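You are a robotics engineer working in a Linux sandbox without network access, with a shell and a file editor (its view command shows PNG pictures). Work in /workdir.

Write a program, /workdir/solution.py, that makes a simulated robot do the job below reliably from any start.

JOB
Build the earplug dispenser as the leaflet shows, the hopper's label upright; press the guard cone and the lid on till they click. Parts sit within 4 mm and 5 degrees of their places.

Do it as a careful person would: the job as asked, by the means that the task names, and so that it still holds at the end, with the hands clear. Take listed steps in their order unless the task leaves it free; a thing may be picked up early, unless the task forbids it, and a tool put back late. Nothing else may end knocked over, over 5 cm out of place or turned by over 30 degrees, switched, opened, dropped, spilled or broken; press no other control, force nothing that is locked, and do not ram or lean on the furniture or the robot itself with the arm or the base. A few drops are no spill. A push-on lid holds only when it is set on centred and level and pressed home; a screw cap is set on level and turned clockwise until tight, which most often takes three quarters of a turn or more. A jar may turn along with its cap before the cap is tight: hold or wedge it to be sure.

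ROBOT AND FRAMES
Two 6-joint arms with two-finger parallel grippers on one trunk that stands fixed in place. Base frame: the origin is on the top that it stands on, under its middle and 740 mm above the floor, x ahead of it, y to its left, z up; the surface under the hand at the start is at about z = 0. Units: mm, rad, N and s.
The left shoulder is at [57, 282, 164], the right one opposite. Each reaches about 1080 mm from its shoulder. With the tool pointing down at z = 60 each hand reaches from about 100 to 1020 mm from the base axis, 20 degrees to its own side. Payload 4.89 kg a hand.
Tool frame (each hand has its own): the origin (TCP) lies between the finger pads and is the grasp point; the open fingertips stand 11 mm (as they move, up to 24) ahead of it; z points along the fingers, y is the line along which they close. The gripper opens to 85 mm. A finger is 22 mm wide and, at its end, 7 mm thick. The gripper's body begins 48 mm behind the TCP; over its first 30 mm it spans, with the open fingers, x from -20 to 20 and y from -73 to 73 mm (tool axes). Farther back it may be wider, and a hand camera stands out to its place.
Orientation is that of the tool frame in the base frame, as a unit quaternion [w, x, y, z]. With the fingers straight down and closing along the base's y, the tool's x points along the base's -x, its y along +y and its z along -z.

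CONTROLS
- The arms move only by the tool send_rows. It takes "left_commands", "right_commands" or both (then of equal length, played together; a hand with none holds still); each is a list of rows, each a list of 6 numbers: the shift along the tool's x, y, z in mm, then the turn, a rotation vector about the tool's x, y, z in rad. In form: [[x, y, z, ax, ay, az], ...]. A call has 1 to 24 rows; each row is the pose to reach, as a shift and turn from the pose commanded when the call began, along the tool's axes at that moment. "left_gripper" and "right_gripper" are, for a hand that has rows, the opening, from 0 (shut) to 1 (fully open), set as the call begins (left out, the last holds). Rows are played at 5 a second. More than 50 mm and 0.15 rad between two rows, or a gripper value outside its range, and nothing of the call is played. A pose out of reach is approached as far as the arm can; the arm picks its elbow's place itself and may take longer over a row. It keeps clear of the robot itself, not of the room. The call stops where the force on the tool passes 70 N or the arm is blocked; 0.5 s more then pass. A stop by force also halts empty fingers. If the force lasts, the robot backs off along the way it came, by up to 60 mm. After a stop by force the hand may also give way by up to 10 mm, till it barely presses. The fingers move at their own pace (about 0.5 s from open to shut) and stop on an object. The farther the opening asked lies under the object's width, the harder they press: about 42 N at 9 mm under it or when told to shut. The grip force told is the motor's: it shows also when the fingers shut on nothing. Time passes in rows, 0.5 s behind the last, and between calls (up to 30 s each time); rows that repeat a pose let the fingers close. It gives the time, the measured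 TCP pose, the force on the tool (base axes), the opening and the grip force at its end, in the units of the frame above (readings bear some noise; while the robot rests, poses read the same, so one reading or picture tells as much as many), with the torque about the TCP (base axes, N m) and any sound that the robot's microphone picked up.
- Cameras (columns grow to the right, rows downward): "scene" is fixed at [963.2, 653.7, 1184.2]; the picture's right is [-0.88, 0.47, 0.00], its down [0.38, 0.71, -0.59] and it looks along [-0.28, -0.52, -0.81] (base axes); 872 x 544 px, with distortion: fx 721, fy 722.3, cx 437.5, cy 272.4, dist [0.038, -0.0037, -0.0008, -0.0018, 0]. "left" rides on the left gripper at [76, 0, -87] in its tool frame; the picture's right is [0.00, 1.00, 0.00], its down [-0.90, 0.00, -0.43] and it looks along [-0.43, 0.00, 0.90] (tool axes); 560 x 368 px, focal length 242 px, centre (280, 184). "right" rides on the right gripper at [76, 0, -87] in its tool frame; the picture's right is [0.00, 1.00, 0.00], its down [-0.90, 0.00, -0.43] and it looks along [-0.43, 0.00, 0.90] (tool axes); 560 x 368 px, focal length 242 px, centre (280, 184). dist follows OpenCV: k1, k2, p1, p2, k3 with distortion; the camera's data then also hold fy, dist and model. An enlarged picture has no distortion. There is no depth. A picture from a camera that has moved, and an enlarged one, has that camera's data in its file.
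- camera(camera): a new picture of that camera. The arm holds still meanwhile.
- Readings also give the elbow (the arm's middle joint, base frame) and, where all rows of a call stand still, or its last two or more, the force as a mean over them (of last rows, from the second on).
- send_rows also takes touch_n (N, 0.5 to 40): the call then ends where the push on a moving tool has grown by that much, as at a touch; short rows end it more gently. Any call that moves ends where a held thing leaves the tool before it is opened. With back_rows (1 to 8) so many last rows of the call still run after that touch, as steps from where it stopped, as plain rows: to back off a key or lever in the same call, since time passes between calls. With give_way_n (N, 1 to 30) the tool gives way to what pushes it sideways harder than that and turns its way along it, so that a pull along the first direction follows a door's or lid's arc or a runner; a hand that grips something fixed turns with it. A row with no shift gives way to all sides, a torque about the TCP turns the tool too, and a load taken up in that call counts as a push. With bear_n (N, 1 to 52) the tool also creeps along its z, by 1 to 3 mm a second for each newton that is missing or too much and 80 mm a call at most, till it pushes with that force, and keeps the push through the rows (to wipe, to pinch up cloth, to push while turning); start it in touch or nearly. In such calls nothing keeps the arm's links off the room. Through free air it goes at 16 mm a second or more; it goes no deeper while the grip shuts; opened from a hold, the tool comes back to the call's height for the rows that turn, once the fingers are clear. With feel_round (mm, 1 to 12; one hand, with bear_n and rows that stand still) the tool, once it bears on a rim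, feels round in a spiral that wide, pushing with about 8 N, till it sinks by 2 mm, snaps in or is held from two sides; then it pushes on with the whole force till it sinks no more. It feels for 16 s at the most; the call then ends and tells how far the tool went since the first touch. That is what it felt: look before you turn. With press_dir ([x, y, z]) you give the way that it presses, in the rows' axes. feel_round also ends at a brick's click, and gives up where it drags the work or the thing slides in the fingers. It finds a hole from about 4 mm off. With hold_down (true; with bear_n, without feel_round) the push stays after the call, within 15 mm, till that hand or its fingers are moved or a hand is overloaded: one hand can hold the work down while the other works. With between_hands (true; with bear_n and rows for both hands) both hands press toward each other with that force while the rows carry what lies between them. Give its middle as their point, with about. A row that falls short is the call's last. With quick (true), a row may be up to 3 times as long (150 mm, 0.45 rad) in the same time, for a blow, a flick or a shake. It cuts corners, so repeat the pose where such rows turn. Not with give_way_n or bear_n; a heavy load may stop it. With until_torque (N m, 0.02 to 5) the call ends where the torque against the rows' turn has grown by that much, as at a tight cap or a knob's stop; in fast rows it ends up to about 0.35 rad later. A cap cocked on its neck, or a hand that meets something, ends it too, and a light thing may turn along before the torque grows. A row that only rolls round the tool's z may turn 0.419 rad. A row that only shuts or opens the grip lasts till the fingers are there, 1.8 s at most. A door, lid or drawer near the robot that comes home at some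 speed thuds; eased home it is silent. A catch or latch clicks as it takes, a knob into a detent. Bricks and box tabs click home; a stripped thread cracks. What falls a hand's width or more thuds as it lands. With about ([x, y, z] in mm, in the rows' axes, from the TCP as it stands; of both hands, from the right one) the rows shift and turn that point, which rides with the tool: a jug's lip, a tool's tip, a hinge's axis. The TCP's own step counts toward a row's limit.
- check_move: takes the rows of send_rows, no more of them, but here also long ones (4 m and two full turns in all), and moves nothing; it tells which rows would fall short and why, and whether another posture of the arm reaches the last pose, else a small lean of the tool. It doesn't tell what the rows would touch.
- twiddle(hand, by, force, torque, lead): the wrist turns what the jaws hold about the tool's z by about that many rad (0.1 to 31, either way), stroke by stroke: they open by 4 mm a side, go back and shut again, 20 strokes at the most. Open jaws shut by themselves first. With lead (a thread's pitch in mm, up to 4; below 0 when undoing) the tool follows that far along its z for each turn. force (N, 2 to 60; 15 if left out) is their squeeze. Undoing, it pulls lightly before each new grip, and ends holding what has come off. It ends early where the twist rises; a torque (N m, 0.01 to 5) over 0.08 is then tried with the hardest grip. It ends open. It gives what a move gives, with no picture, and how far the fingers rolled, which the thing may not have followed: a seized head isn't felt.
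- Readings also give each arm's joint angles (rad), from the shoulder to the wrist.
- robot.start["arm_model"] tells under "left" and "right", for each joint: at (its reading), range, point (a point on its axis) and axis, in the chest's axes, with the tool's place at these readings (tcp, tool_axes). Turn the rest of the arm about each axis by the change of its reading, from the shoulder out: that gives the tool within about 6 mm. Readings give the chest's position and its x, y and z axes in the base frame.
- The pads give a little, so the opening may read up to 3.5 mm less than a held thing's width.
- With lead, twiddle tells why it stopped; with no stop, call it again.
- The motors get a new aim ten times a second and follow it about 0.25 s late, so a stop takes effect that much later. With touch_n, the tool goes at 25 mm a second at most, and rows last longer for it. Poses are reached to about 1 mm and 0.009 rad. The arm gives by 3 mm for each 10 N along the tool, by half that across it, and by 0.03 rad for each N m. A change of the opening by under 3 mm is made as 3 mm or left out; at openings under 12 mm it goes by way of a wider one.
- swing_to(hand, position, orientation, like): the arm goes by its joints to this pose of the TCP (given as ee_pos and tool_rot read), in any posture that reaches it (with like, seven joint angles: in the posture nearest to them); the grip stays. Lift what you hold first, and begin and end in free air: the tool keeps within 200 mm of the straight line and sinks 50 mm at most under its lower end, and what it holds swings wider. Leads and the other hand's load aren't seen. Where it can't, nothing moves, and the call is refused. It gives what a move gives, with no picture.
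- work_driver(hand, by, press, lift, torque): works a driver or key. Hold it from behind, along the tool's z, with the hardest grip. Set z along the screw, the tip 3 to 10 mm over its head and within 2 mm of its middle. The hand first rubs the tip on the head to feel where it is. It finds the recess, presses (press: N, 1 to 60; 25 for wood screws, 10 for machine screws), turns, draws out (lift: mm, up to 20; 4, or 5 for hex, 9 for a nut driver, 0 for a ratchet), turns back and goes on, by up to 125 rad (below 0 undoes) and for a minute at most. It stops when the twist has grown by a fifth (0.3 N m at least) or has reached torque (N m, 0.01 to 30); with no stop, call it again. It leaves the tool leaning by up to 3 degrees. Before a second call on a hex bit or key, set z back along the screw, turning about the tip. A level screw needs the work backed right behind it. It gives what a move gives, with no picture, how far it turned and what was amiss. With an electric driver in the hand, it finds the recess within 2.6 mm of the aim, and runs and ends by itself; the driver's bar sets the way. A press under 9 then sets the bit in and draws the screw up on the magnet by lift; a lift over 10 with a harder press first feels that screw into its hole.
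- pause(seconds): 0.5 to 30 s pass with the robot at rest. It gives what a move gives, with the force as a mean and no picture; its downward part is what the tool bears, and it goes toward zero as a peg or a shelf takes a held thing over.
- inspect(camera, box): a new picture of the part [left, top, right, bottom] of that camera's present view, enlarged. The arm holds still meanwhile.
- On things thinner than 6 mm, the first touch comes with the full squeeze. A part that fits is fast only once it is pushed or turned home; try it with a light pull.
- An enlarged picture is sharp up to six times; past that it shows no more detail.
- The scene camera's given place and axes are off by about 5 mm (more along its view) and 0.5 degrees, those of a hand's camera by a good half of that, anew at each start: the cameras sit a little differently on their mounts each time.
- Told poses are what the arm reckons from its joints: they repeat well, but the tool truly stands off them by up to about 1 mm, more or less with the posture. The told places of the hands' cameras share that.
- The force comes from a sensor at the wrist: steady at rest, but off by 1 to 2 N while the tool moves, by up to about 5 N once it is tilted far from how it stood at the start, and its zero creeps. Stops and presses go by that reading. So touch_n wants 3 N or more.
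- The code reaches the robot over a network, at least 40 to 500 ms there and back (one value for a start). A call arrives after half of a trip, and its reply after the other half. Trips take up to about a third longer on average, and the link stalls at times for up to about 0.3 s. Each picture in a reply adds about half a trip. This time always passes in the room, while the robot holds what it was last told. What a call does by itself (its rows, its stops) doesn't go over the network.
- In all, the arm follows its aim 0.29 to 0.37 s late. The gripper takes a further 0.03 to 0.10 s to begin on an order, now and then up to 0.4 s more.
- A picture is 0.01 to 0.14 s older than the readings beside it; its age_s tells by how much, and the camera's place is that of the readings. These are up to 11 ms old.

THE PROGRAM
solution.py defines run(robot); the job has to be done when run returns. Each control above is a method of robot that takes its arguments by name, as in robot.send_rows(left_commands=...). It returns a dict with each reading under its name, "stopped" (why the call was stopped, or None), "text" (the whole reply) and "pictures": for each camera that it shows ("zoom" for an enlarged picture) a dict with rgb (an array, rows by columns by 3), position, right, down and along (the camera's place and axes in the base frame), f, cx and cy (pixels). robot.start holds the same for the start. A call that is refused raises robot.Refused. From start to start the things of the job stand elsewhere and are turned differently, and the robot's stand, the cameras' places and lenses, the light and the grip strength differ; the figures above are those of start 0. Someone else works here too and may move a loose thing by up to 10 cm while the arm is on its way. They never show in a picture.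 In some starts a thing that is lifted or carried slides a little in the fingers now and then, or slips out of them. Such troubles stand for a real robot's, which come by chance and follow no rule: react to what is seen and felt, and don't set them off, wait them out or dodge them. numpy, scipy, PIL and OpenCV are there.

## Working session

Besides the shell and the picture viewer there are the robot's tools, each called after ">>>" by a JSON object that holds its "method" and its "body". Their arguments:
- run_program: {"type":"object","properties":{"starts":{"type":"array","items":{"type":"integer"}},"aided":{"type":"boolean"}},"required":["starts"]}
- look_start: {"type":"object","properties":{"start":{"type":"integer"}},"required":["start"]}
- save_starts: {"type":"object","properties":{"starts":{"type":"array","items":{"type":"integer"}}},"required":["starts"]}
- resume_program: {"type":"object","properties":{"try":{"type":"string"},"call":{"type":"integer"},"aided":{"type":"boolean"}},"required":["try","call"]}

Start 0 reads:
clock: 0.0
left_ee_pos: [660.8, 273.7, 250.3]
left_tool_rot: [0.0, 0.0, 1.0, 0.0]
left_contact_force: [0.0, 0.0, 0.0]
left_torque: [0.0, 0.0, 0.0]
left_opening: 85.2
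left_grip_force: 0.0
left_joint angles: [0.021, 0.286, 0.0, 1.489, 1.775, 1.571, 0.021]
left_elbow: [179.9, 411.0, 571.9]
right_ee_pos: [522.6, -204.0, 293.6]
right_tool_rot: [0.0, 0.0, 1.0, 0.0]
right_contact_force: [0.0, 0.0, 0.0]
right_torque: [0.0, 0.0, 0.0]
right_opening: 85.2
right_grip_force: 0.0
right_joint angles: [0.171, 0.01, 0.0, 1.698, 1.709, 1.571, 0.171]
right_elbow: [63.0, -412.1, 589.0]
chest position: [-0.1, 0.1, 163.9]
chest axes: [[1.0, 0.0, 0.0], [0.0, 1.0, 0.0], [0.0, 0.0, 1.0]]
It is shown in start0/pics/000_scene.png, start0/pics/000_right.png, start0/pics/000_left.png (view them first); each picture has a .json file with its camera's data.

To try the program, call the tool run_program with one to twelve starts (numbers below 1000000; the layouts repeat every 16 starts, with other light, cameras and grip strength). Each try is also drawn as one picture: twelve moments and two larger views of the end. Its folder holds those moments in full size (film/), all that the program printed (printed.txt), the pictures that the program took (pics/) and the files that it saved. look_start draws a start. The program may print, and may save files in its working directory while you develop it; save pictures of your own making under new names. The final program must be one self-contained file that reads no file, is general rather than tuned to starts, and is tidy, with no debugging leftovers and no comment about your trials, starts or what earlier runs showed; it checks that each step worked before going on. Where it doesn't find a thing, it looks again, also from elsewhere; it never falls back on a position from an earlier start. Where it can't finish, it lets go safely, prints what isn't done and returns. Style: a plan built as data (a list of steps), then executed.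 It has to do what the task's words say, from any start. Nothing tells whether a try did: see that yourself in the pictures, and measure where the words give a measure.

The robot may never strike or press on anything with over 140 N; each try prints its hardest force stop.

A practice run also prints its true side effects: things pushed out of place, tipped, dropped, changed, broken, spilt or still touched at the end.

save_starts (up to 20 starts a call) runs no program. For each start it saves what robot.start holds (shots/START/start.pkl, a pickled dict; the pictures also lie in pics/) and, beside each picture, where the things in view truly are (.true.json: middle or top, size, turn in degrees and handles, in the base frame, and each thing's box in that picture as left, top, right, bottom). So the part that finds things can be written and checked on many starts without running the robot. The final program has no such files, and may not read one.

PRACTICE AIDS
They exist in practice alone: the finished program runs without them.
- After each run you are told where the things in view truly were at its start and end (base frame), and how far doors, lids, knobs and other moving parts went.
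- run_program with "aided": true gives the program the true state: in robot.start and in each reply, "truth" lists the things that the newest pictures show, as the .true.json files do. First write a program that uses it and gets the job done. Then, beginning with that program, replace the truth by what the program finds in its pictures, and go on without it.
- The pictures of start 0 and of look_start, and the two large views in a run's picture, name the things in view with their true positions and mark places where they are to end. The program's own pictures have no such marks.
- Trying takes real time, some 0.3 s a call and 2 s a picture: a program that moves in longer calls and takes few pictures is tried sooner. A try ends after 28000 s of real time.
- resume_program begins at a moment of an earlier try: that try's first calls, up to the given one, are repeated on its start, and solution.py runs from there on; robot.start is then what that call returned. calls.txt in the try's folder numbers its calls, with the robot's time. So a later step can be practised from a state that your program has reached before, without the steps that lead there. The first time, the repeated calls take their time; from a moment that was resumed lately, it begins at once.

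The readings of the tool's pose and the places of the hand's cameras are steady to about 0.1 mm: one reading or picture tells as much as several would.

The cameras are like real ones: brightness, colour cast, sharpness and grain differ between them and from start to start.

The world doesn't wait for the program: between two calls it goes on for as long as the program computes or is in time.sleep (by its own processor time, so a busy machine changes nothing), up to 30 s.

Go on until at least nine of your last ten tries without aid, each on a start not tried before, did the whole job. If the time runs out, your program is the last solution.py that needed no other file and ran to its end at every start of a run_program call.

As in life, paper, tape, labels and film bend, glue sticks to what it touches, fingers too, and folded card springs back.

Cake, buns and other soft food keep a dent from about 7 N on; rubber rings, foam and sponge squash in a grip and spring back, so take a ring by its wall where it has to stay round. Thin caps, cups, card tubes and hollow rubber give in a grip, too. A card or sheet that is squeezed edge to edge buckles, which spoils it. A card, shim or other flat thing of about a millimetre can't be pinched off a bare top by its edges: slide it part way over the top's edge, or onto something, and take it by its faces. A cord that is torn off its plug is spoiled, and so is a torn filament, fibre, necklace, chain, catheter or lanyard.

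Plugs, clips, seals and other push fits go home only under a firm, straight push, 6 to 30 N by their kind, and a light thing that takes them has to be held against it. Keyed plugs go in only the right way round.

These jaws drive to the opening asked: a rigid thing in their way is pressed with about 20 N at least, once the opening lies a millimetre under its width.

```bash
cd /workdir; ls -laR . | head -60; cat start0/pics/*.json; nproc; free -g; python3 -c "import cv2, scipy, numpy; print(cv2.__version__, scipy.__version__, numpy.__version__)"
```

```text
.:
total 16
drwxr-xr-x  4 agent agent 4096 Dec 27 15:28 .
drwxr-xr-x 22 root  root  4096 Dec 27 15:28 ..
drwxr-xr-x  2 agent agent 4096 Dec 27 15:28 pics
drwxr-xr-x  3 agent agent 4096 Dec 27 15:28 start0

./pics:
total 8
drwxr-xr-x 2 agent agent 4096 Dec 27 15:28 .
drwxr-xr-x 4 agent agent 4096 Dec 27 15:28 ..

./start0:
total 12
drwxr-xr-x 3 agent agent 4096 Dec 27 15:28 .
drwxr-xr-x 4 agent agent 4096 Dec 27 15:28 ..
drwxr-xr-x 2 agent agent 4096 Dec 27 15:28 pics

./start0/pics:
total 1024
drwxr-xr-x 2 agent agent   4096 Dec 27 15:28 .
drwxr-xr-x 3 agent agent   4096 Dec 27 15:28 ..
-rw-r--r-- 1 agent agent    189 Jan  1  1970 000_left.json
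-rw-r--r-- 1 agent agent 217230 Jan  1  1970 000_left.png
-rw-r--r-- 1 agent agent    189 Jan  1  1970 000_right.json
-rw-r--r-- 1 agent agent 215758 Jan  1  1970 000_right.png
-rw-r--r-- 1 agent agent    274 Jan  1  1970 000_scene.json
-rw-r--r-- 1 agent agent 588522 Jan  1  1970 000_scene.png
{"position": [583.8, 274.4, 337.3], "right": [-0.001, 1.0, -0.0], "down": [0.9032, 0.0009, 0.4293], "along": [0.4293, 0.0004, -0.9032], "f": 241.6, "cx": 280.0, "cy": 184.0, "age_s": 0.051}{"position": [446.3, -203.8, 380.6], "right": [-0.0005, 1.0, 0.0008], "down": [0.9028, 0.0002, 0.43], "along": [0.43, 0.0009, -0.9028], "f": 241.6, "cx": 280.0, "cy": 184.0, "age_s": 0.021}{"position": [963.2, 653.7, 1184.2], "right": [-0.8808, 0.4736, 0.0], "down": [0.3819, 0.7102, -0.5914], "along": [-0.2801, -0.5208, -0.8064], "f": 721.0, "cx": 437.5, "cy": 272.4, "fy": 722.3, "dist": [0.038, -0.0037, -0.0008, -0.0018, 0], "model": "radial", "age_s": 0.09}2
               total        used        free      shared  buff/cache   available
Mem:               3           0           3           0           0           3
Swap:              0           0           0
4.12.0 1.16.1 2.3.5
```

View /workdir/start0/pics/000_scene.png

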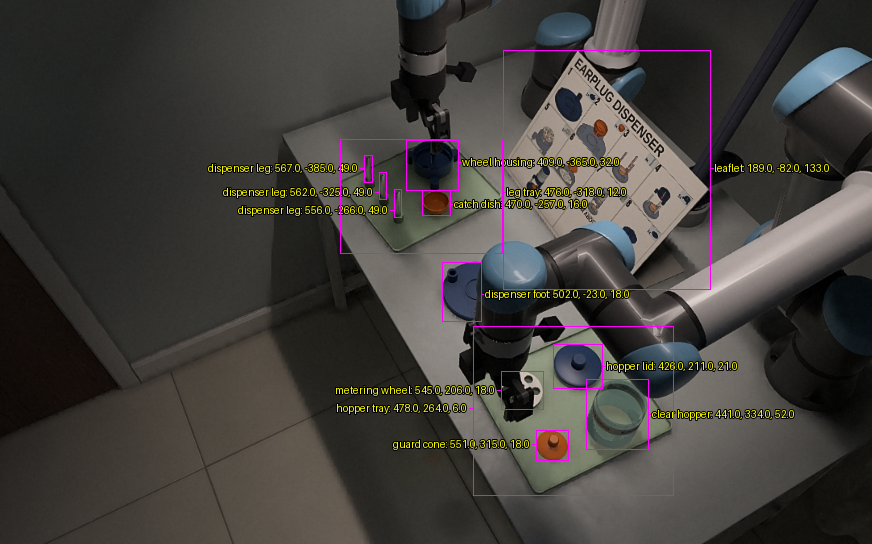

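View /workdir/start0/pics/000_left.png

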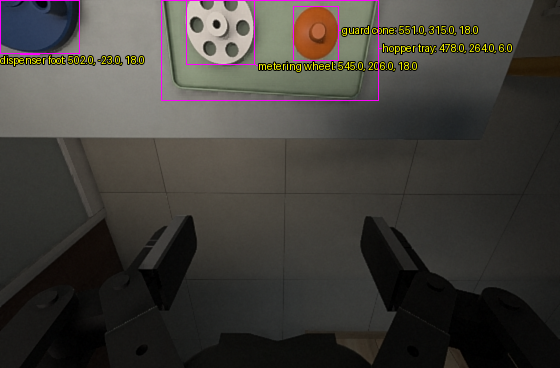

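View /workdir/start0/pics/000_right.png

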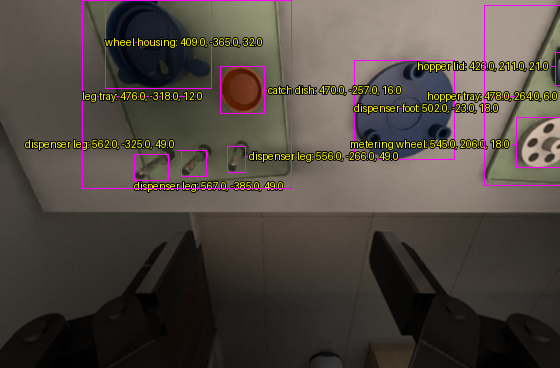

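>>> {"method": "save_starts", "body": {"starts": [0,1,2,3,4,5,6,7,8,9,10,11,12,13,14,15]}}

```text
shots/0: start.pkl, pics/000_scene.true.json, pics/000_right.true.json, pics/000_left.true.json
shots/1: start.pkl, pics/000_scene.true.json, pics/000_right.true.json, pics/000_left.true.json
shots/2: start.pkl, pics/000_scene.true.json, pics/000_right.true.json, pics/000_left.true.json
shots/3: start.pkl, pics/000_scene.true.json, pics/000_right.true.json, pics/000_left.true.json
shots/4: start.pkl, pics/000_scene.true.json, pics/000_right.true.json, pics/000_left.true.json
shots/5: start.pkl, pics/000_scene.true.json, pics/000_right.true.json, pics/000_left.true.json
shots/6: start.pkl, pics/000_scene.true.json, pics/000_right.true.json, pics/000_left.true.json
shots/7: start.pkl, pics/000_scene.true.json, pics/000_right.true.json, pics/000_left.true.json
shots/8: start.pkl, pics/000_scene.true.json, pics/000_right.true.json, pics/000_left.true.json
shots/9: start.pkl, pics/000_scene.true.json, pics/000_right.true.json, pics/000_left.true.json
shots/10: start.pkl, pics/000_scene.true.json, pics/000_right.true.json, pics/000_left.true.json
shots/11: start.pkl, pics/000_scene.true.json, pics/000_right.true.json, pics/000_left.true.json
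shots/12: start.pkl, pics/000_scene.true.json, pics/000_right.true.json, pics/000_left.true.json
shots/13: start.pkl, pics/000_scene.true.json, pics/000_right.true.json, pics/000_left.true.json
shots/14: start.pkl, pics/000_scene.true.json, pics/000_right.true.json, pics/000_left.true.json
shots/15: start.pkl, pics/000_scene.true.json, pics/000_right.true.json, pics/000_left.true.json
```

```bash
cd /workdir; cat shots/0/pics/000_scene.true.json; echo; python3 -c "
import pickle
s=pickle.load(open('shots/0/start.pkl','rb'))
for k,v in s.items():
    if k=='pictures':
        for c,p in v.items(): print(c,{a:(b if a!='rgb' else b.shape) for a,b in p.items()})
    else: print(k,':',v)
"; ls shots/0/pics
```

```text
{"time_s": 0.0, "things": [{"name": "dispenser foot", "centre": [502.0, -23.0, 18.0], "size": [140.0, 140.0, 36.0], "yaw": -25.0, "tilt": 0, "foot_top_z": [0.0, 36.0], "box": [442, 262, 481, 321]}, {"name": "dispenser leg", "centre": [567.0, -385.0, 49.0], "size": [12.0, 12.0, 90.0], "yaw": 95.0, "tilt": 0, "foot_top_z": [4.0, 94.0], "box": [364, 155, 372, 182]}, {"name": "dispenser leg", "centre": [562.0, -325.0, 49.0], "size": [12.0, 12.0, 90.0], "yaw": 95.0, "tilt": 0, "foot_top_z": [4.0, 94.0], "box": [379, 172, 386, 199]}, {"name": "dispenser leg", "centre": [556.0, -266.0, 49.0], "size": [12.0, 12.0, 90.0], "yaw": 95.0, "tilt": 0, "foot_top_z": [4.0, 94.0], "box": [394, 189, 401, 217]}, {"name": "catch dish", "centre": [470.0, -257.0, 16.0], "size": [58.0, 58.0, 24.0], "yaw": 95.0, "tilt": 0, "foot_top_z": [4.0, 28.0], "box": [422, 190, 450, 215]}, {"name": "wheel housing", "centre": [409.0, -365.0, 32.0], "size": [119.0, 113.0, 55.0], "yaw": 95.0, "tilt": 0, "foot_top_z": [4.0, 59.0], "box": [406, 140, 458, 190]}, {"name": "metering wheel", "centre": [545.0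, 206.0, 18.0], "size": [76.0, 76.0, 28.0], "yaw": 87.0, "tilt": 0, "foot_top_z": [4.0, 32.0], "box": [501, 371, 543, 409]}, {"name": "clear hopper", "centre": [441.0, 334.0, 52.0], "size": [84.0, 84.0, 95.0], "yaw": -44.0, "tilt": 0, "foot_top_z": [4.0, 99.0], "box": [586, 379, 648, 449]}, {"name": "guard cone", "centre": [551.0, 315.0, 18.0], "size": [54.0, 51.0, 28.0], "yaw": 87.0, "tilt": 0, "foot_top_z": [4.0, 32.0], "box": [536, 430, 568, 460]}, {"name": "hopper lid", "centre": [426.0, 211.0, 21.0], "size": [88.0, 88.0, 33.0], "yaw": 87.0, "tilt": 0, "foot_top_z": [4.0, 37.0], "box": [553, 344, 602, 388]}, {"name": "hopper tray", "centre": [478.0, 264.0, 6.0], "size": [240.0, 280.0, 11.0], "yaw": 87.0, "tilt": 0, "foot_top_z": [0.0, 11.0], "box": [473, 326, 673, 495]}, {"name": "leg tray", "centre": [476.0, -318.0, 12.0], "size": [240.0, 280.0, 24.0], "yaw": 95.0, "tilt": 0, "foot_top_z": [0.0, 24.0], "box": [340, 139, 502, 253]}, {"name": "leaflet", "centre": [189.0, -82.0, 133.0], "size": [420.0, 193.0, 265.0], "yaw": 87.0, "tilt": 0, "foot_top_z": [0.0, 265.0], "box": [503, 50, 710, 289]}]}
stopped : None
text : clock: 0.0
left_ee_pos: [660.8, 273.7, 250.3]
left_tool_rot: [0.0, 0.0, 1.0, 0.0]
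left_contact_force: [0.0, 0.0, 0.0]
left_torque: [0.0, 0.0, 0.0]
left_opening: 85.2
left_grip_force: 0.0
left_joint angles: [0.021, 0.286, 0.0, 1.489, 1.775, 1.571, 0.021]
left_elbow: [179.9, 411.0, 571.9]
right_ee_pos: [522.6, -204.0, 293.6]
right_tool_rot: [0.0, 0.0, 1.0, 0.0]
right_contact_force: [0.0, 0.0, 0.0]
right_torque: [0.0, 0.0, 0.0]
right_opening: 85.2
right_grip_force: 0.0
right_joint angles: [0.171, 0.01, 0.0, 1.698, 1.709, 1.571, 0.171]
right_elbow: [63.0, -412.1, 589.0]
chest position: [-0.1, 0.1, 163.9]
chest axes: [[1.0, 0.0, 0.0], [0.0, 1.0, 0.0], [0.0, 0.0, 1.0]]
clock : 0.0
left_ee_pos : [660.8, 273.7, 250.3]
left_tool_rot : [0.0, 0.0, 1.0, 0.0]
left_contact_force : [0.0, 0.0, 0.0]
left_torque : [0.0, 0.0, 0.0]
left_opening : 85.2
left_grip_force : 0.0
left_joint angles : [0.021, 0.286, 0.0, 1.489, 1.775, 1.571, 0.021]
left_elbow : [179.9, 411.0, 571.9]
right_ee_pos : [522.6, -204.0, 293.6]
right_tool_rot : [0.0, 0.0, 1.0, 0.0]
right_contact_force : [0.0, 0.0, 0.0]
right_torque : [0.0, 0.0, 0.0]
right_opening : 85.2
right_grip_force : 0.0
right_joint angles : [0.171, 0.01, 0.0, 1.698, 1.709, 1.571, 0.171]
right_elbow : [63.0, -412.1, 589.0]
chest position : [-0.1, 0.1, 163.9]
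chest axes : [[1.0, 0.0, 0.0], [0.0, 1.0, 0.0], [0.0, 0.0, 1.0]]
scene {'position': array([ 963.2,  653.7, 1184.2]), 'right': array([-0.8808,  0.4736,  0.    ]), 'down': array([ 0.3819,  0.7102, -0.5914]), 'along': array([-0.2801, -0.5208, -0.8064]), 'f': 721.0, 'cx': 437.5, 'cy': 272.4, 'fy': 722.3, 'dist': array([ 0.038 , -0.0037, -0.0008, -0.0018,  0.    ]), 'model': 'radial', 'age_s': 0.09, 'rgb': (544, 872, 3)}
right {'position': array([ 446.3, -203.8,  380.6]), 'right': array([-5.e-04,  1.e+00,  8.e-04]), 'down': array([9.028e-01, 2.000e-04, 4.300e-01]), 'along': array([ 4.300e-01,  9.000e-04, -9.028e-01]), 'f': 241.6, 'cx': 280.0, 'cy': 184.0, 'age_s': 0.021, 'rgb': (368, 560, 3)}
left {'position': array([583.8, 274.4, 337.3]), 'right': array([-0.001,  1.   , -0.   ]), 'down': array([9.032e-01, 9.000e-04, 4.293e-01]), 'along': array([ 4.293e-01,  4.000e-04, -9.032e-01]), 'f': 241.6, 'cx': 280.0, 'cy': 184.0, 'age_s': 0.051, 'rgb': (368, 560, 3)}
arm_model : {'left': {'at': [0.02025, 0.28571, 0.0, 1.48894, 1.77448, 1.57062, 0.02025], 'range': [[-2.96706, 2.96706], [-1.65806, 1.95477], [0.0, 0.0], [0.03491, 2.86234], [-1.15192, 4.76475], [-2.96706, 2.96706], [-3.05433, 3.05433]], 'point': [[60.0, 420.0, 0.0], [57.2, 282.0, 0.0], [57.2, 282.0, 0.0], [179.6, 410.6, 407.8], [563.4, 402.8, 328.5], [560.8, 275.8, 328.5], [660.8, 273.8, 228.5]], 'axis': [[0.0, 0.0, -1.0], [0.0203, 0.9998, 0.0], [0.0, 0.0, 0.0], [0.0203, 0.9998, 0.0], [-0.0203, -0.9998, 0.0], [0.9998, -0.0203, -0.0002], [0.0002, 0.0002, 1.0]], 'slides': [False, False, False, False, False, False, False], 'tcp': [660.8, 273.8, 86.4], 'tool_axes': [[-1.0, 0.0, 0.0002], [0.0, 1.0, -0.0002], [-0.0002, -0.0002, -1.0]]}, 'right': {'at': [0.17122, 0.00995, 0.0, 1.69751, 1.7085, 1.57027, 0.17157], 'range': [[-2.96706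, 2.96706], [-1.65806, 1.95477], [0.0, 0.0], [0.03491, 2.86234], [-1.15192, 4.76475], [-2.96706, 2.96706], [-3.05433, 3.05433]], 'point': [[60.0, -420.0, 0.0], [36.5, -284.0, 0.0], [36.5, -284.0, 0.0], [63.0, -412.4, 425.0], [445.6, -346.2, 371.6], [424.0, -221.1, 371.6], [522.6, -204.0, 271.7]], 'axis': [[0.0, 0.0, 1.0], [-0.1704, 0.9854, 0.0], [0.0, 0.0, 0.0], [-0.1704, 0.9854, 0.0], [0.1704, -0.9854, 0.0], [-0.9854, -0.1704, -0.001], [0.0009, 0.0007, -1.0]], 'slides': [False, False, False, False, False, False, False], 'tcp': [522.7, -203.9, 129.6], 'tool_axes': [[-1.0, 0.0004, -0.0009], [0.0004, 1.0, 0.0007], [0.0009, 0.0007, -1.0]]}}
000_left.json
000_left.png
000_left.true.json
000_right.json
000_right.png
000_right.true.json
000_scene.json
000_scene.png
000_scene.true.json
```

```bash
cd /workdir; mkdir -p view; python3 -c "
import pickle, numpy as np
from PIL import Image
for b in range(4):
    ims=[pickle.load(open(f'shots/{i}/start.pkl','rb'))['pictures']['scene']['rgb'] for i in range(4*b,4*b+4)]
    Image.fromarray(np.vstack([np.hstack(ims[:2]),np.hstack(ims[2:])])).save(f'view/m{b}.png')
"
```

```text
(no output)
```

View /workdir/view/m0.png

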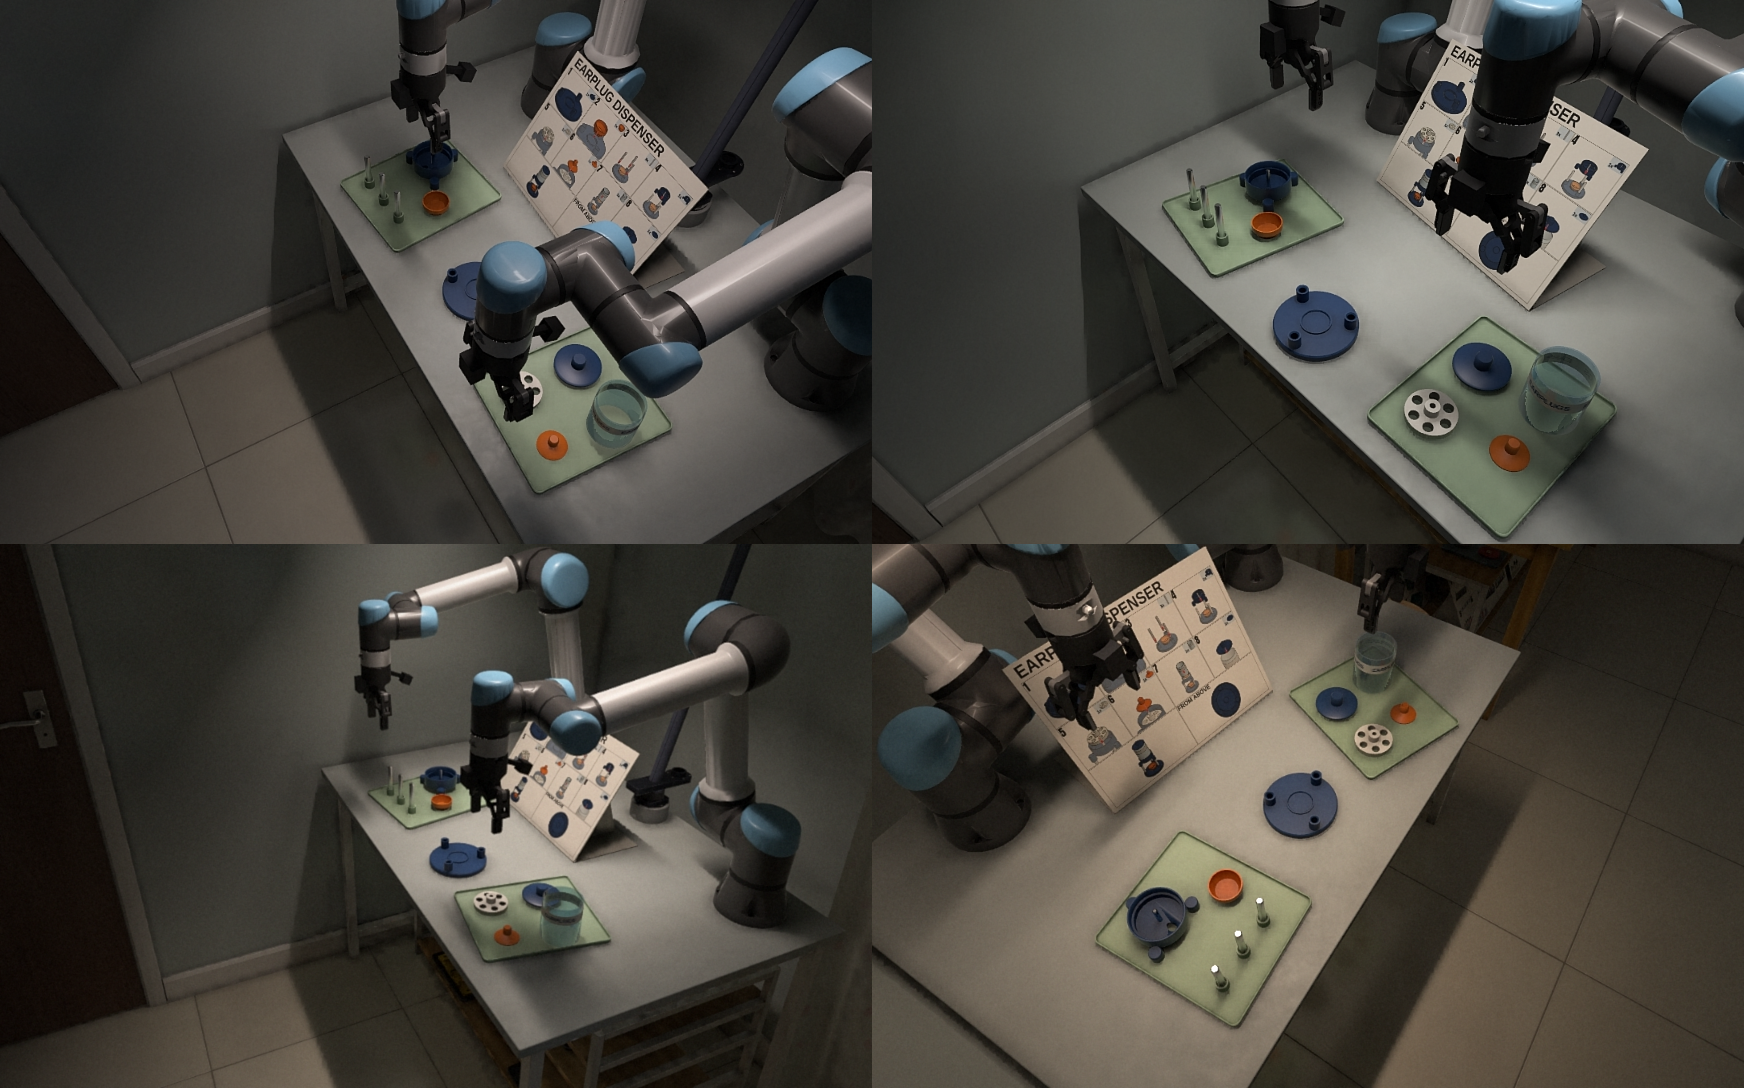

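View /workdir/view/m1.png

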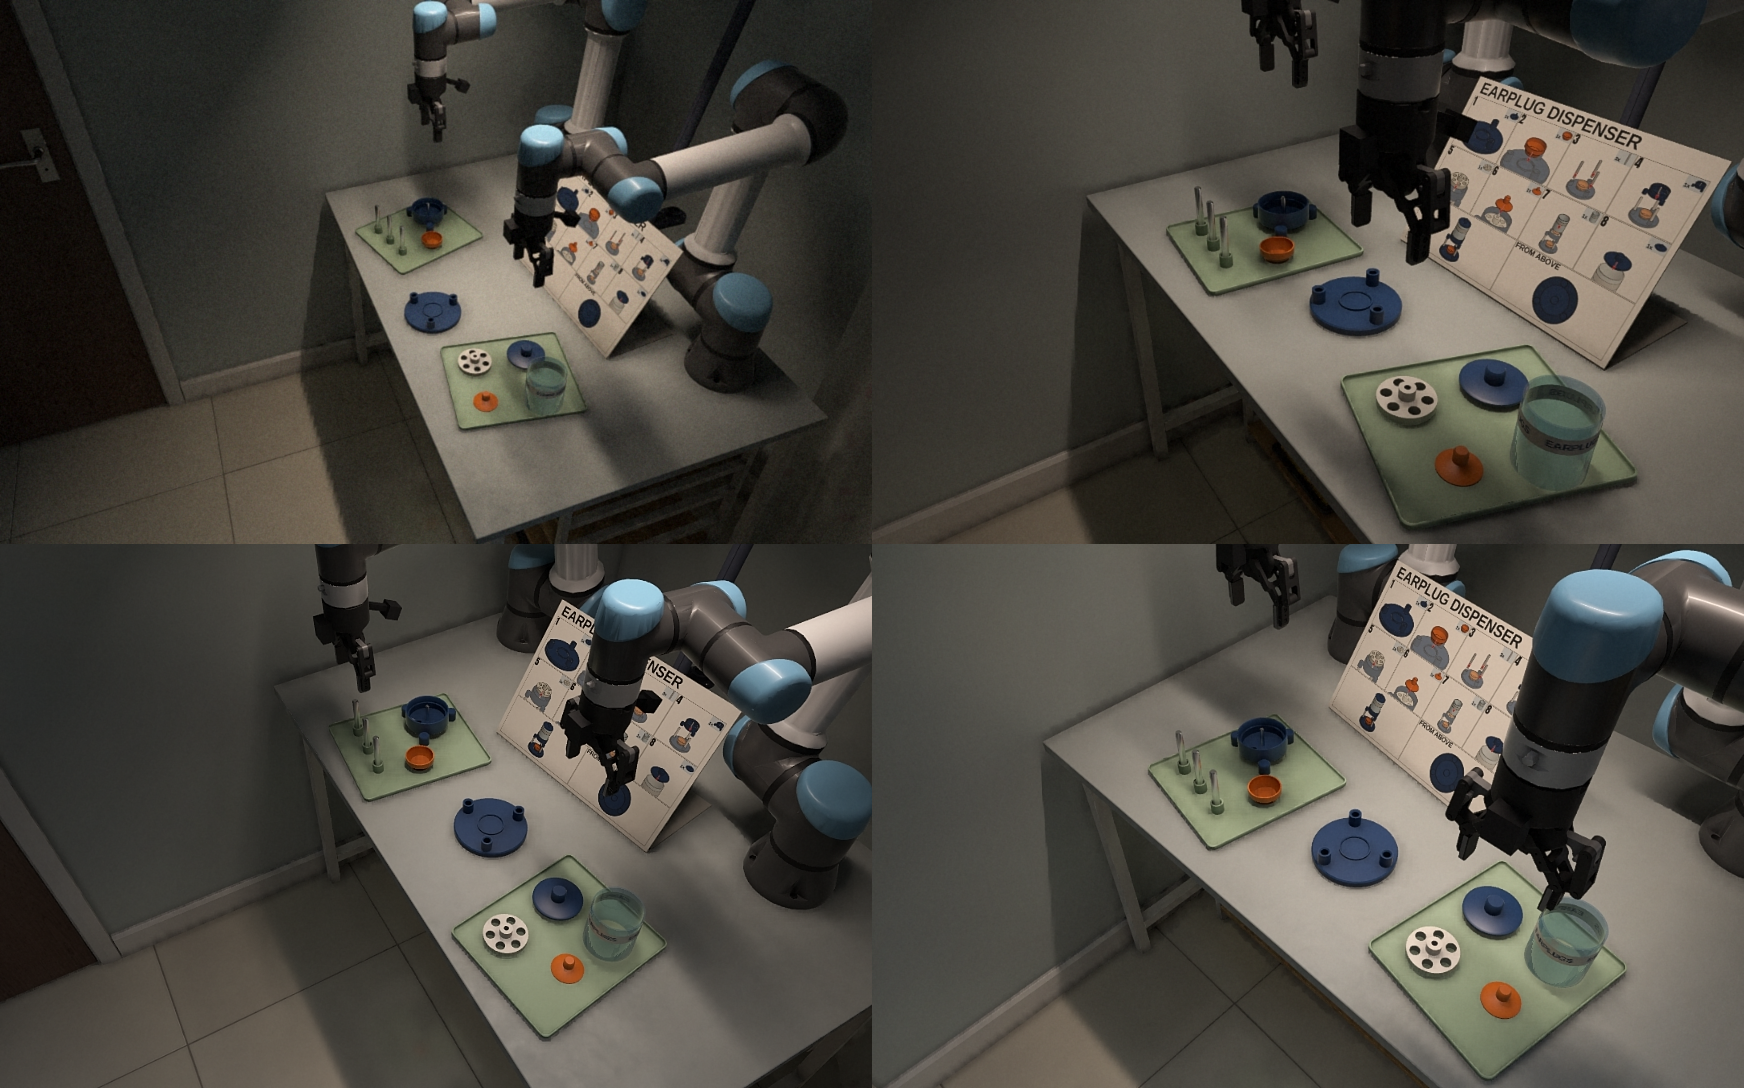

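```bash
cd /workdir; python3 -c "
import json,pickle
for i in range(16):
    d={}
    for c in ['scene','left','right']:
        for t in json.load(open(f'shots/{i}/pics/000_{c}.true.json'))['things']:
            d[(t['name'],tuple(t['centre']))]=t
    s=pickle.load(open(f'shots/{i}/start.pkl','rb'))
    print(i,s['pictures']['scene']['position'],s['pictures']['scene']['f'],s['left_ee_pos'],s['right_ee_pos'],s['left_tool_rot'], s['pictures']['left']['f'],s['chest position'])
    print('   ','; '.join('%s %d,%d,%d y%d'%(t['name'].split()[-1],*t['centre'],t['yaw']) for t in d.values()))
    if i>0: print('    ',[ (t['name'],t['size']) for t in d.values() if t['size']!=S.get(t['name'])])
    else: S={t['name']:t['size'] for t in d.values()}
"
```

```text
0 [ 963.2  653.7 1184.2] 721.0 [660.8, 273.7, 250.3] [522.6, -204.0, 293.6] [0.0, 0.0, 1.0, 0.0] 241.6 [-0.1, 0.1, 163.9]
    foot 502,-23,18 y-25; leg 567,-385,49 y95; leg 562,-325,49 y95; leg 556,-266,49 y95; dish 470,-257,16 y95; housing 409,-365,32 y95; wheel 545,206,18 y87; hopper 441,334,52 y-44; cone 551,315,18 y87; lid 426,211,21 y87; tray 478,264,6 y87; tray 476,-318,12 y95; leaflet 189,-82,133 y87
1 [1073.2  381.7  791. ] 624.3 [550.3, 109.5, 272.2] [468.6, -309.2, 270.1] [0.001, 0.0, 1.0, 0.0] 241.6 [-0.1, 0.1, 164.0]
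    foot 628,-88,18 y41; leg 597,-468,49 y79; leg 608,-409,49 y79; leg 619,-350,49 y79; dish 539,-317,16 y79; housing 451,-404,32 y79; wheel 621,146,18 y90; hopper 487,254,52 y90; cone 586,256,18 y63; lid 501,146,21 y90; tray 527,-378,12 y79; tray 552,202,6 y90; leaflet 216,-62,133 y80
     []
2 [1225.7 1303.5  976.4] 721.0 [611.0, 194.7, 241.3] [640.7, -352.6, 251.1] [0.0, 0.0, 1.0, 0.0] 241.6 [-0.0, 0.1, 164.0]
    foot 573,-3,18 y70; leg 599,-386,49 y97; leg 592,-326,49 y97; leg 584,-267,49 y97; dish 497,-261,16 y97; housing 441,-371,32 y97; wheel 585,188,18 y80; hopper 499,334,52 y18; cone 604,296,18 y80; lid 467,208,21 y80; tray 526,255,6 y80; tray 505,-323,12 y97
     []
3 [ 848.  -561.3  899.5] 564.0 [534.9, 168.8, 265.9] [306.8, -238.3, 284.9] [0.001, 0.0, 1.0, -0.001] 241.6 [-0.0, -0.1, 164.1]
    foot 534,-94,18 y-120; leg 613,-438,49 y93; leg 609,-378,49 y93; leg 606,-318,49 y93; dish 521,-305,16 y93; housing 456,-411,32 y93; wheel 576,110,18 y69; hopper 489,259,52 y69; cone 592,209,18 y-106; lid 464,153,21 y69; tray 531,187,6 y69; leaflet 195,-71,133 y80; tray 524,-367,12 y93
     []
4 [1028.3 1241.1 1224.2] 721.0 [488.1, 277.2, 308.3] [503.7, -246.9, 346.3] [0.0, 0.0, 1.0, 0.0] 241.6 [0.1, -0.1, 164.0]
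    foot 604,29,18 y-144; leg 634,-335,49 y106; leg 617,-277,49 y106; leg 600,-220,49 y106; dish 514,-227,16 y106; housing 475,-345,32 y106; wheel 572,222,18 y80; hopper 474,371,52 y53; cone 591,330,18 y80; lid 454,242,21 y80; tray 513,289,6 y80; tray 531,-287,12 y106; leaflet 206,94,133 y95
     []
5 [1024.9  654.   620.9] 690.2 [621.0, 166.2, 263.3] [518.5, -213.7, 318.6] [0.0, 0.0, 1.0, 0.0] 241.6 [0.1, 0.1, 163.8]
    foot 505,-35,18 y-3; leg 604,-367,49 y84; leg 610,-307,49 y84; leg 616,-247,49 y84; dish 533,-222,16 y84; housing 453,-317,32 y84; wheel 575,170,18 y72; hopper 500,331,52 y158; cone 590,282,18 y-102; lid 461,207,21 y72; tray 526,244,6 y72; tray 527,-284,12 y84; leaflet 219,49,133 y91
     []
6 [ 997.1  796.2 1054.2] 721.0 [412.9, 233.5, 278.7] [618.1, -185.6, 254.4] [0.001, 0.001, 1.0, 0.0] 241.6 [0.0, 0.1, 163.9]
    foot 471,70,18 y80; leg 578,-292,49 y84; leg 584,-233,49 y84; leg 590,-173,49 y84; dish 507,-148,16 y84; housing 427,-243,32 y84; wheel 577,286,18 y98; hopper 429,374,52 y98; cone 520,385,18 y-71; lid 458,269,21 y98; tray 501,-210,12 y84; tray 500,331,6 y98; leaflet 189,37,133 y99
     []
7 [1074.4  391.3  815.5] 663.0 [641.4, 254.1, 306.5] [493.2, -266.6, 327.7] [0.0, 0.0, 1.0, 0.0] 241.6 [-0.1, -0.2, 164.0]
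    foot 523,-30,18 y12; leg 594,-377,49 y79; leg 605,-318,49 y79; leg 617,-259,49 y79; dish 536,-226,16 y79; housing 448,-313,32 y79; wheel 588,175,18 y79; hopper 475,305,52 y79; cone 580,284,18 y-14; lid 470,196,21 y79; tray 529,242,6 y79; tray 525,-287,12 y79; leaflet 213,-100,133 y80
     []
8 [ 980.  -377.9  852.1] 601.0 [516.2, 220.5, 285.3] [527.6, -189.8, 330.5] [0.0, 0.0, 1.0, 0.0] 241.6 [-0.2, 0.0, 164.0]
    foot 545,8,18 y162; leg 596,-345,49 y76; leg 611,-286,49 y76; leg 625,-228,49 y76; dish 547,-191,16 y76; housing 454,-273,32 y76; wheel 615,186,18 y84; hopper 492,306,52 y84; cone 598,299,18 y-95; lid 496,197,21 y84; tray 551,248,6 y84; tray 532,-251,12 y76; leaflet 214,47,133 y97
     []
9 [1116.4 -526.9 1190.1] 721.0 [574.2, 163.7, 268.6] [516.6, -218.9, 345.4] [-0.001, 0.0, 1.0, 0.0] 241.6 [0.1, 0.2, 164.0]
    foot 608,-22,18 y-166; leg 634,-381,49 y94; leg 630,-321,49 y94; leg 626,-262,49 y94; dish 540,-251,16 y94; housing 477,-357,32 y94; wheel 584,175,18 y83; hopper 462,298,52 y83; cone 568,302,18 y119; lid 464,189,21 y83; tray 521,238,6 y83; tray 545,-312,12 y94; leaflet 215,-15,133 y98
     []
10 [1056.2  507.2  716.4] 648.6 [654.7, 188.9, 240.9] [572.8, -218.5, 292.5] [0.0, 0.0, 1.0, 0.0] 241.6 [0.1, -0.1, 163.9]
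    foot 595,-38,18 y177; leg 605,-375,49 y94; leg 602,-315,49 y94; leg 598,-255,49 y94; dish 512,-243,16 y94; housing 448,-349,32 y94; wheel 597,158,18 y79; hopper 516,306,52 y-141; cone 618,266,18 y79; lid 479,180,21 y79; tray 539,225,6 y79; tray 516,-305,12 y94; leaflet 224,-101,133 y83
     []
11 [ 918.9 -463.7  885.1] 587.9 [535.8, 166.4, 300.1] [586.5, -328.6, 265.5] [0.0, 0.0, 1.0, 0.0] 241.6 [0.1, 0.1, 164.0]
    foot 526,-32,18 y141; leg 588,-391,49 y79; leg 600,-332,49 y79; leg 611,-273,49 y79; dish 531,-240,16 y79; housing 442,-326,32 y79; wheel 598,216,18 y90; hopper 463,323,52 y90; cone 598,326,18 y90; lid 478,215,21 y90; tray 519,-301,12 y79; tray 528,271,6 y90; leaflet 210,22,133 y91
     []
12 [1006.6  578.   739.8] 602.3 [531.6, 310.2, 309.8] [567.0, -219.9, 246.0] [0.0, 0.0, 1.0, 0.0] 241.6 [-0.1, -0.1, 164.1]
    foot 505,12,18 y-147; leg 620,-315,49 y92; leg 618,-255,49 y92; leg 616,-195,49 y92; dish 530,-181,16 y92; housing 464,-286,32 y92; wheel 596,247,18 y95; hopper 498,355,52 y104; cone 600,353,18 y101; lid 477,236,21 y95; tray 533,-243,12 y92; tray 522,296,6 y95; leaflet 230,-71,133 y82
     []
13 [934.8 452.6 832.3] 603.2 [614.0, 203.7, 260.8] [476.6, -294.7, 306.4] [0.0, 0.0, 1.0, 0.0] 241.6 [-0.1, 0.1, 164.0]
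    foot 523,-95,18 y-108; leg 613,-416,49 y86; leg 617,-356,49 y86; leg 622,-296,49 y86; dish 538,-273,16 y86; housing 460,-369,32 y86; wheel 590,140,18 y99; hopper 491,254,52 y-172; cone 574,249,18 y99; lid 472,121,21 y99; tray 513,184,6 y99; tray 534,-335,12 y86; leaflet 199,-21,133 y79
     []
14 [1135.2 -484.7  726.1] 721.0 [572.3, 237.3, 295.5] [666.5, -394.4, 248.6] [0.001, -0.001, 1.0, 0.0] 241.6 [-0.1, 0.0, 164.0]
    foot 513,-45,18 y-147; leg 651,-380,49 y90; leg 652,-320,49 y90; leg 652,-260,49 y90; dish 567,-243,16 y90; housing 496,-344,32 y90; wheel 593,181,18 y89; hopper 477,310,52 y-92; cone 595,291,18 y89; lid 473,183,21 y89; tray 567,-305,12 y90; tray 524,238,6 y89
     []
15 [1141.3  540.7  694.9] 714.6 [532.2, 315.5, 288.8] [633.2, -169.5, 258.1] [-0.001, 0.0, 1.0, 0.0] 241.6 [0.1, 0.0, 164.1]
    foot 630,-6,18 y-61; leg 614,-331,49 y105; leg 598,-273,49 y105; leg 583,-215,49 y105; dish 496,-220,16 y105; housing 455,-337,32 y105; wheel 615,256,18 y104; hopper 469,341,52 y140; cone 561,390,18 y99; lid 499,225,21 y104; tray 533,292,6 y104; tray 512,-280,12 y105
     []
```

```bash
cd /workdir; mkdir -p dev; cat > dev/base.py <<'EOF'
import numpy as np, cv2, pickle
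from scipy.spatial.transform import Rotation as Rot

def q2R(q): return Rot.from_quat([q[1],q[2],q[3],q[0]]).as_matrix()
def R2q(R):
    x,y,z,w=Rot.from_matrix(R).as_quat(); return [float(w),float(x),float(y),float(z)]
DOWN=np.diag([-1.,1,-1])
def Rz(a): return Rot.from_euler('z',a,degrees=True).as_matrix()
def Ry(a): return Rot.from_euler('y',a,degrees=True).as_matrix()
def Rx(a): return Rot.from_euler('x',a,degrees=True).as_matrix()
class Bot:
    def __init__(s,robot):
        s.r=robot; s.last=robot.start; s.truth={}; s.note(robot.start)
    def note(s,rep):
        if 'left_ee_pos' in rep: s.last=rep
        return rep
    def pose(s,h): return np.array(s.last[h+'_ee_pos'],float), q2R(s.last[h+'_tool_rot'])
    def move(s,h,p,R=None,grip=None,step=45,astep=0.14,**kw):
        while True:
            p0,R0=s.pose(h)
            if R is None: R=R0
            d=R0.T@(np.array(p,float)-p0); w=Rot.from_matrix(R0.T@R).as_rotvec()
            n=max(1,int(np.ceil(max(np.linalg.norm(d)/step,np.linalg.norm(w)/astep))))
            rows=[[float(v) for v in np.r_[d,w]*(i+1)/n] for i in range(min(n,24))]
            a={h+'_commands':rows}
            if grip is not None: a[h+'_gripper']=grip
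            rep=s.note(s.r.send_rows(**a,**kw))
            if n<=24 or rep['stopped']: return rep
def proj(pic,P):
    d=np.atleast_2d(P)-pic['position']
    z=d@pic['along']; x=d@pic['right']/z; y=d@pic['down']/z
    if pic.get('dist') is not None:
        k1,k2,p1,p2,k3=pic['dist']; r2=x*x+y*y; g=1+k1*r2+k2*r2**2+k3*r2**3
        x,y=x*g+2*p1*x*y+p2*(r2+2*x*x), y*g+p1*(r2+2*y*y)+2*p2*x*y
    return np.c_[x*pic['f']+pic['cx'],y*pic.get('fy',pic['f'])+pic['cy']]
def zoom(b,cam,pic,P,rad):
    uv=proj(pic,P)[0]; z=(np.array(P)-pic['position'])@pic['along']; r=rad*pic['f']/z
    H,W=pic['rgb'].shape[:2]
    box=[int(max(0,uv[0]-r)),int(max(0,uv[1]-r)),int(min(W,uv[0]+r)),int(min(H,uv[1]+r))]
    return b.r.inspect(camera=cam,box=box)
EOF
cat dev/base.py > solution.py; cat >> solution.py <<'EOF'
def run(robot):
    b=Bot(robot)
    T={t['name']:t for t in (robot.start['truth']['things'] if isinstance(robot.start['truth'],dict) else robot.start['truth'])}
    print(robot.start['truth'])
    rep=b.move('left',[560,420,330],DOWN)
    print(rep['text']); print({k:(v if k!='pictures' else list(v)) for k,v in rep.items() if k not in('text',)})
    rep=robot.camera(camera='scene'); pic=rep['pictures']['scene']
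    print(rep['text'],list(rep))
    L=np.array(T['leaflet']['centre'])
    z=zoom(b,'scene',pic,L,260); print(z['text']); print({k:(v if k!='rgb' else v.shape) for k,v in z['pictures']['zoom'].items()})
    # hand camera on the leaflet
    R=Ry(60)@DOWN
    b.move('right',[500,-100,330],DOWN)
    rep=b.move('right',[480,-70,300],R)
    print(rep['text'])
    pic=robot.camera(camera='right')['pictures']['right']
    yaw=np.radians(T['leaflet']['yaw']); u=np.array([np.cos(yaw),np.sin(yaw),0]); n=np.array([np.sin(yaw),-np.cos(yaw),0])
    for dz,dn in ((60,-40),(-10,10),(-80,60)):
        for du in (-150,-50,50,150):
            try: zoom(b,'right',pic,L+u*du+n*dn+[0,0,dz],65)
            except Exception as e: print(e)
EOF
```

```text
(no output)
```

>>> {"method": "run_program", "body": {"starts": [0], "aided": true}}

```text
start 0: the program ran to its end; ended at 14 s after 18 calls; force stops 0; side effects: dispenser leaflet is still touched; picture: runs/002_start0/film.png
truly, at the start (base frame, mm): dispenser foot middle [502.0, -23.0, 18.0], turned -25.0 degrees; dispenser leg middle [567.0, -385.0, 49.0], turned 95.0 degrees; dispenser leg middle [562.0, -325.0, 49.0], turned 95.0 degrees; dispenser leg middle [556.0, -266.0, 49.0], turned 95.0 degrees; catch dish middle [470.0, -257.0, 16.0], turned 95.0 degrees; wheel housing middle [409.0, -365.0, 32.0], turned 95.0 degrees; metering wheel middle [545.0, 206.0, 18.0], turned 87.0 degrees; clear hopper middle [441.0, 334.0, 52.0], turned -44.0 degrees; guard cone middle [551.0, 315.0, 18.0], turned 87.0 degrees; hopper lid middle [426.0, 211.0, 21.0], turned 87.0 degrees; hopper tray middle [478.0, 264.0, 6.0], turned 87.0 degrees; leg tray middle [476.0, -318.0, 12.0], turned 95.0 degrees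; leaflet middle [189.0, -82.0, 133.0], turned 87.0 degrees
truly, at the end (base frame, mm): dispenser foot middle [502.0, -23.0, 18.0], turned -25.0 degrees; dispenser leg middle [562.0, -325.0, 49.0], turned 95.0 degrees; dispenser leg middle [556.0, -266.0, 49.0], turned 95.0 degrees; catch dish middle [470.0, -257.0, 16.0], turned 95.0 degrees; wheel housing middle [409.0, -365.0, 32.0], turned 95.0 degrees; metering wheel middle [545.0, 206.0, 18.0], turned 87.0 degrees; clear hopper middle [441.0, 334.0, 52.0], turned -44.0 degrees; guard cone middle [551.0, 315.0, 18.0], turned 87.0 degrees; hopper lid middle [426.0, 211.0, 21.0], turned 87.0 degrees; leaflet middle [202.0, -81.0, 133.0], turned 90.0 degrees; hopper tray middle [478.0, 264.0, 6.0], turned 87.0 degrees; leg tray middle [476.0, -318.0, 12.0], turned 95.0 degrees
e': [12.0, 12.0, 90.0], 'yaw': 95.0, 'tilt': 0, 'foot_top_z': [4.0, 94.0]}, {'name': 'catch dish', 'centre': [470.0, -257.0, 16.0], 'size': [58.0, 58.0, 24.0], 'yaw': 95.0, 'tilt': 0, 'foot_top_z': [4.0, 28.0]}, {'name': 'wheel housing', 'centre': [409.0, -365.0, 32.0], 'size': [119.0, 113.0, 55.0], 'yaw': 95.0, 'tilt': 0, 'foot_top_z': [4.0, 59.0]}, {'name': 'metering wheel', 'centre': [545.0, 206.0, 18.0], 'size': [76.0, 76.0, 28.0], 'yaw': 87.0, 'tilt': 0, 'foot_top_z': [4.0, 32.0]}, {'name': 'clear hopper', 'centre': [441.0, 334.0, 52.0], 'size': [84.0, 84.0, 95.0], 'yaw': -44.0, 'tilt': 0, 'foot_top_z': [4.0, 99.0]}, {'name': 'guard cone', 'centre': [551.0, 315.0, 18.0], 'size': [54.0, 51.0, 28.0], 'yaw': 87.0, 'tilt': 0, 'foot_top_z': [4.0, 32.0]}, {'name': 'hopper lid', 'centre': [426.0, 211.0, 21.0], 'size': [88.0, 88.0, 33.0], 'yaw': 87.0, 'tilt': 0, 'foot_top_z': [4.0, 37.0]}, {'name': 'leg tray', 'centre': [476.0, -318.0, 12.0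], 'size': [240.0, 280.0, 24.0], 'yaw': 95.0, 'tilt': 0, 'foot_top_z': [0.0, 24.0]}, {'name': 'hopper tray', 'centre': [478.0, 264.0, 6.0], 'size': [240.0, 280.0, 11.0], 'yaw': 87.0, 'tilt': 0, 'foot_top_z': [0.0, 11.0]}, {'name': 'leaflet', 'centre': [189.0, -82.0, 133.0], 'size': [420.0, 193.0, 265.0], 'yaw': 87.0, 'tilt': 0, 'foot_top_z': [0.0, 265.0]}], 'pictures': []}
taken ['stopped', 'text', 'taken', 'truth', 'pictures']
2.12 times; it has an f, cx and cy of its own
{'position': array([ 963.2,  653.7, 1184.2]), 'right': array([-0.8808,  0.4736,  0.    ]), 'down': array([ 0.3819,  0.7102, -0.5914]), 'along': array([-0.2801, -0.5208, -0.8064]), 'f': 1525.5, 'cx': 86.0, 'cy': 480.2, 'age_s': 0.041, 'rgb': (545, 872, 3)}
clock: 7.1
left_ee_pos: [559.7, 420.1, 329.9]
left_tool_rot: [0.0, 0.0, 1.0, 0.0]
left_contact_force: [0.2, 0.1, -0.5]
left_torque: [0.01, 0.01, 0.0]
left_opening: 85.2
left_grip_force: 0.1
left_joint angles: [-0.271, -0.024, 0.0, 1.637, 1.614, 1.571, -0.271]
left_elbow: [51.9, 411.0, 588.9]
right_ee_pos: [480.3, -70.1, 301.5]
right_tool_rot: [-0.501, -0.001, 0.866, 0.002]
right_contact_force: [0.8, 0.7, 0.9]
right_torque: [-0.07, -0.13, -0.02]
right_opening: 85.2
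right_grip_force: 0.0
right_joint angles: [0.319, 0.67, 0.0, 0.874, 0.518, 1.293, 0.161]
right_elbow: [308.1, -331.0, 497.3]
right joints allow a turn about the tool's z of: [2.793, -3.142]
the right upper arm leant on something, up to 5 N
chest position: [-0.1, 0.1, 163.9]
chest axes: [[1.0, 0.0001, 0.0], [-0.0001, 1.0, 0.0], [0.0, 0.0, 1.0]]
```

```bash
cd /workdir; ls runs/002_start0 runs/002_start0/*/; cat runs/002_start0/calls.txt | cut -c1-200; head -c 2500 runs/002_start0/printed.txt | tail -c 1500
```

```text
runs/002_start0:
calls.txt
film
film.png
pics
printed.txt
solution.py

runs/002_start0/film/:
00_0s.png
01_0s.png
02_2s.png
03_2s.png
04_2s.png
05_7s.png
06_7s.png
07_13s.png
08_13s.png
09_13s.png
10_14s.png
11_14s.png

runs/002_start0/pics/:
000_left.json
000_left.png
000_right.json
000_right.png
000_scene.json
000_scene.png
002_scene.json
002_scene.png
003_zoom.json
003_zoom.png
006_right.json
006_right.png
008_zoom.json
008_zoom.png
009_zoom.json
009_zoom.png
010_zoom.json
010_zoom.png
011_zoom.json
011_zoom.png
012_zoom.json
012_zoom.png
013_zoom.json
013_zoom.png
014_zoom.json
014_zoom.png
015_zoom.json
015_zoom.png
016_zoom.json
016_zoom.png
017_zoom.json
017_zoom.png
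019_zoom.json
019_zoom.png
020_zoom.json
020_zoom.png
1 1.9 s send_rows
2 2.2 s camera
3 2.8 s inspect
4 4.5 s send_rows
5 7.1 s send_rows
6 7.5 s camera
7 8.0 s inspect
8 8.6 s inspect
9 9.1 s inspect
10 9.6 s inspect
11 10.2 s inspect
12 10.7 s inspect
13 11.3 s inspect
14 11.8 s inspect
15 12.4 s inspect
16 12.9 s inspect
17 13.4 s inspect
18 13.9 s inspect
 'centre': [441.0, 334.0, 52.0], 'size': [84.0, 84.0, 95.0], 'yaw': -44.0, 'tilt': 0, 'foot_top_z': [4.0, 99.0]}, {'name': 'guard cone', 'centre': [551.0, 315.0, 18.0], 'size': [54.0, 51.0, 28.0], 'yaw': 87.0, 'tilt': 0, 'foot_top_z': [4.0, 32.0]}, {'name': 'hopper lid', 'centre': [426.0, 211.0, 21.0], 'size': [88.0, 88.0, 33.0], 'yaw': 87.0, 'tilt': 0, 'foot_top_z': [4.0, 37.0]}, {'name': 'hopper tray', 'centre': [478.0, 264.0, 6.0], 'size': [240.0, 280.0, 11.0], 'yaw': 87.0, 'tilt': 0, 'foot_top_z': [0.0, 11.0]}, {'name': 'leg tray', 'centre': [476.0, -318.0, 12.0], 'size': [240.0, 280.0, 24.0], 'yaw': 95.0, 'tilt': 0, 'foot_top_z': [0.0, 24.0]}, {'name': 'leaflet', 'centre': [189.0, -82.0, 133.0], 'size': [420.0, 193.0, 265.0], 'yaw': 87.0, 'tilt': 0, 'foot_top_z': [0.0, 265.0]}]
clock: 1.9
left_ee_pos: [559.2, 420.6, 330.0]
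left_tool_rot: [0.002, 0.0, 1.0, -0.002]
left_contact_force: [0.1, 0.5, -0.2]
left_torque: [-0.04, 0.02, -0.01]
left_opening: 85.2
left_grip_force: 0.1
left_joint angles: [-0.274, -0.026, 0.0, 1.641, 1.616, 1.567, -0.274]
left_elbow: [50.8, 410.1, 589.1]
right_ee_pos: [522.7, -203.9, 293.6]
right_tool_rot: [0.0, 0.0, 1.0, 0.001]
right_contact_force: [-0.3, -0.1, 0.3]
right_torque: [0.01, -0.05, -0.01]
right_opening: 85.2
right_grip_force: 0.1
right_joint angles: [0.171, 0.01, 0.0, 1.698, 1.709, 1.569, 0.171]
right_elbow: [63.0, -412.1, 589.0]
left joints allow a turn about the tool's z of: [2.793, -3.316]
chest position: [-0.1, 0.1, 163.9]
chest axes: 
```

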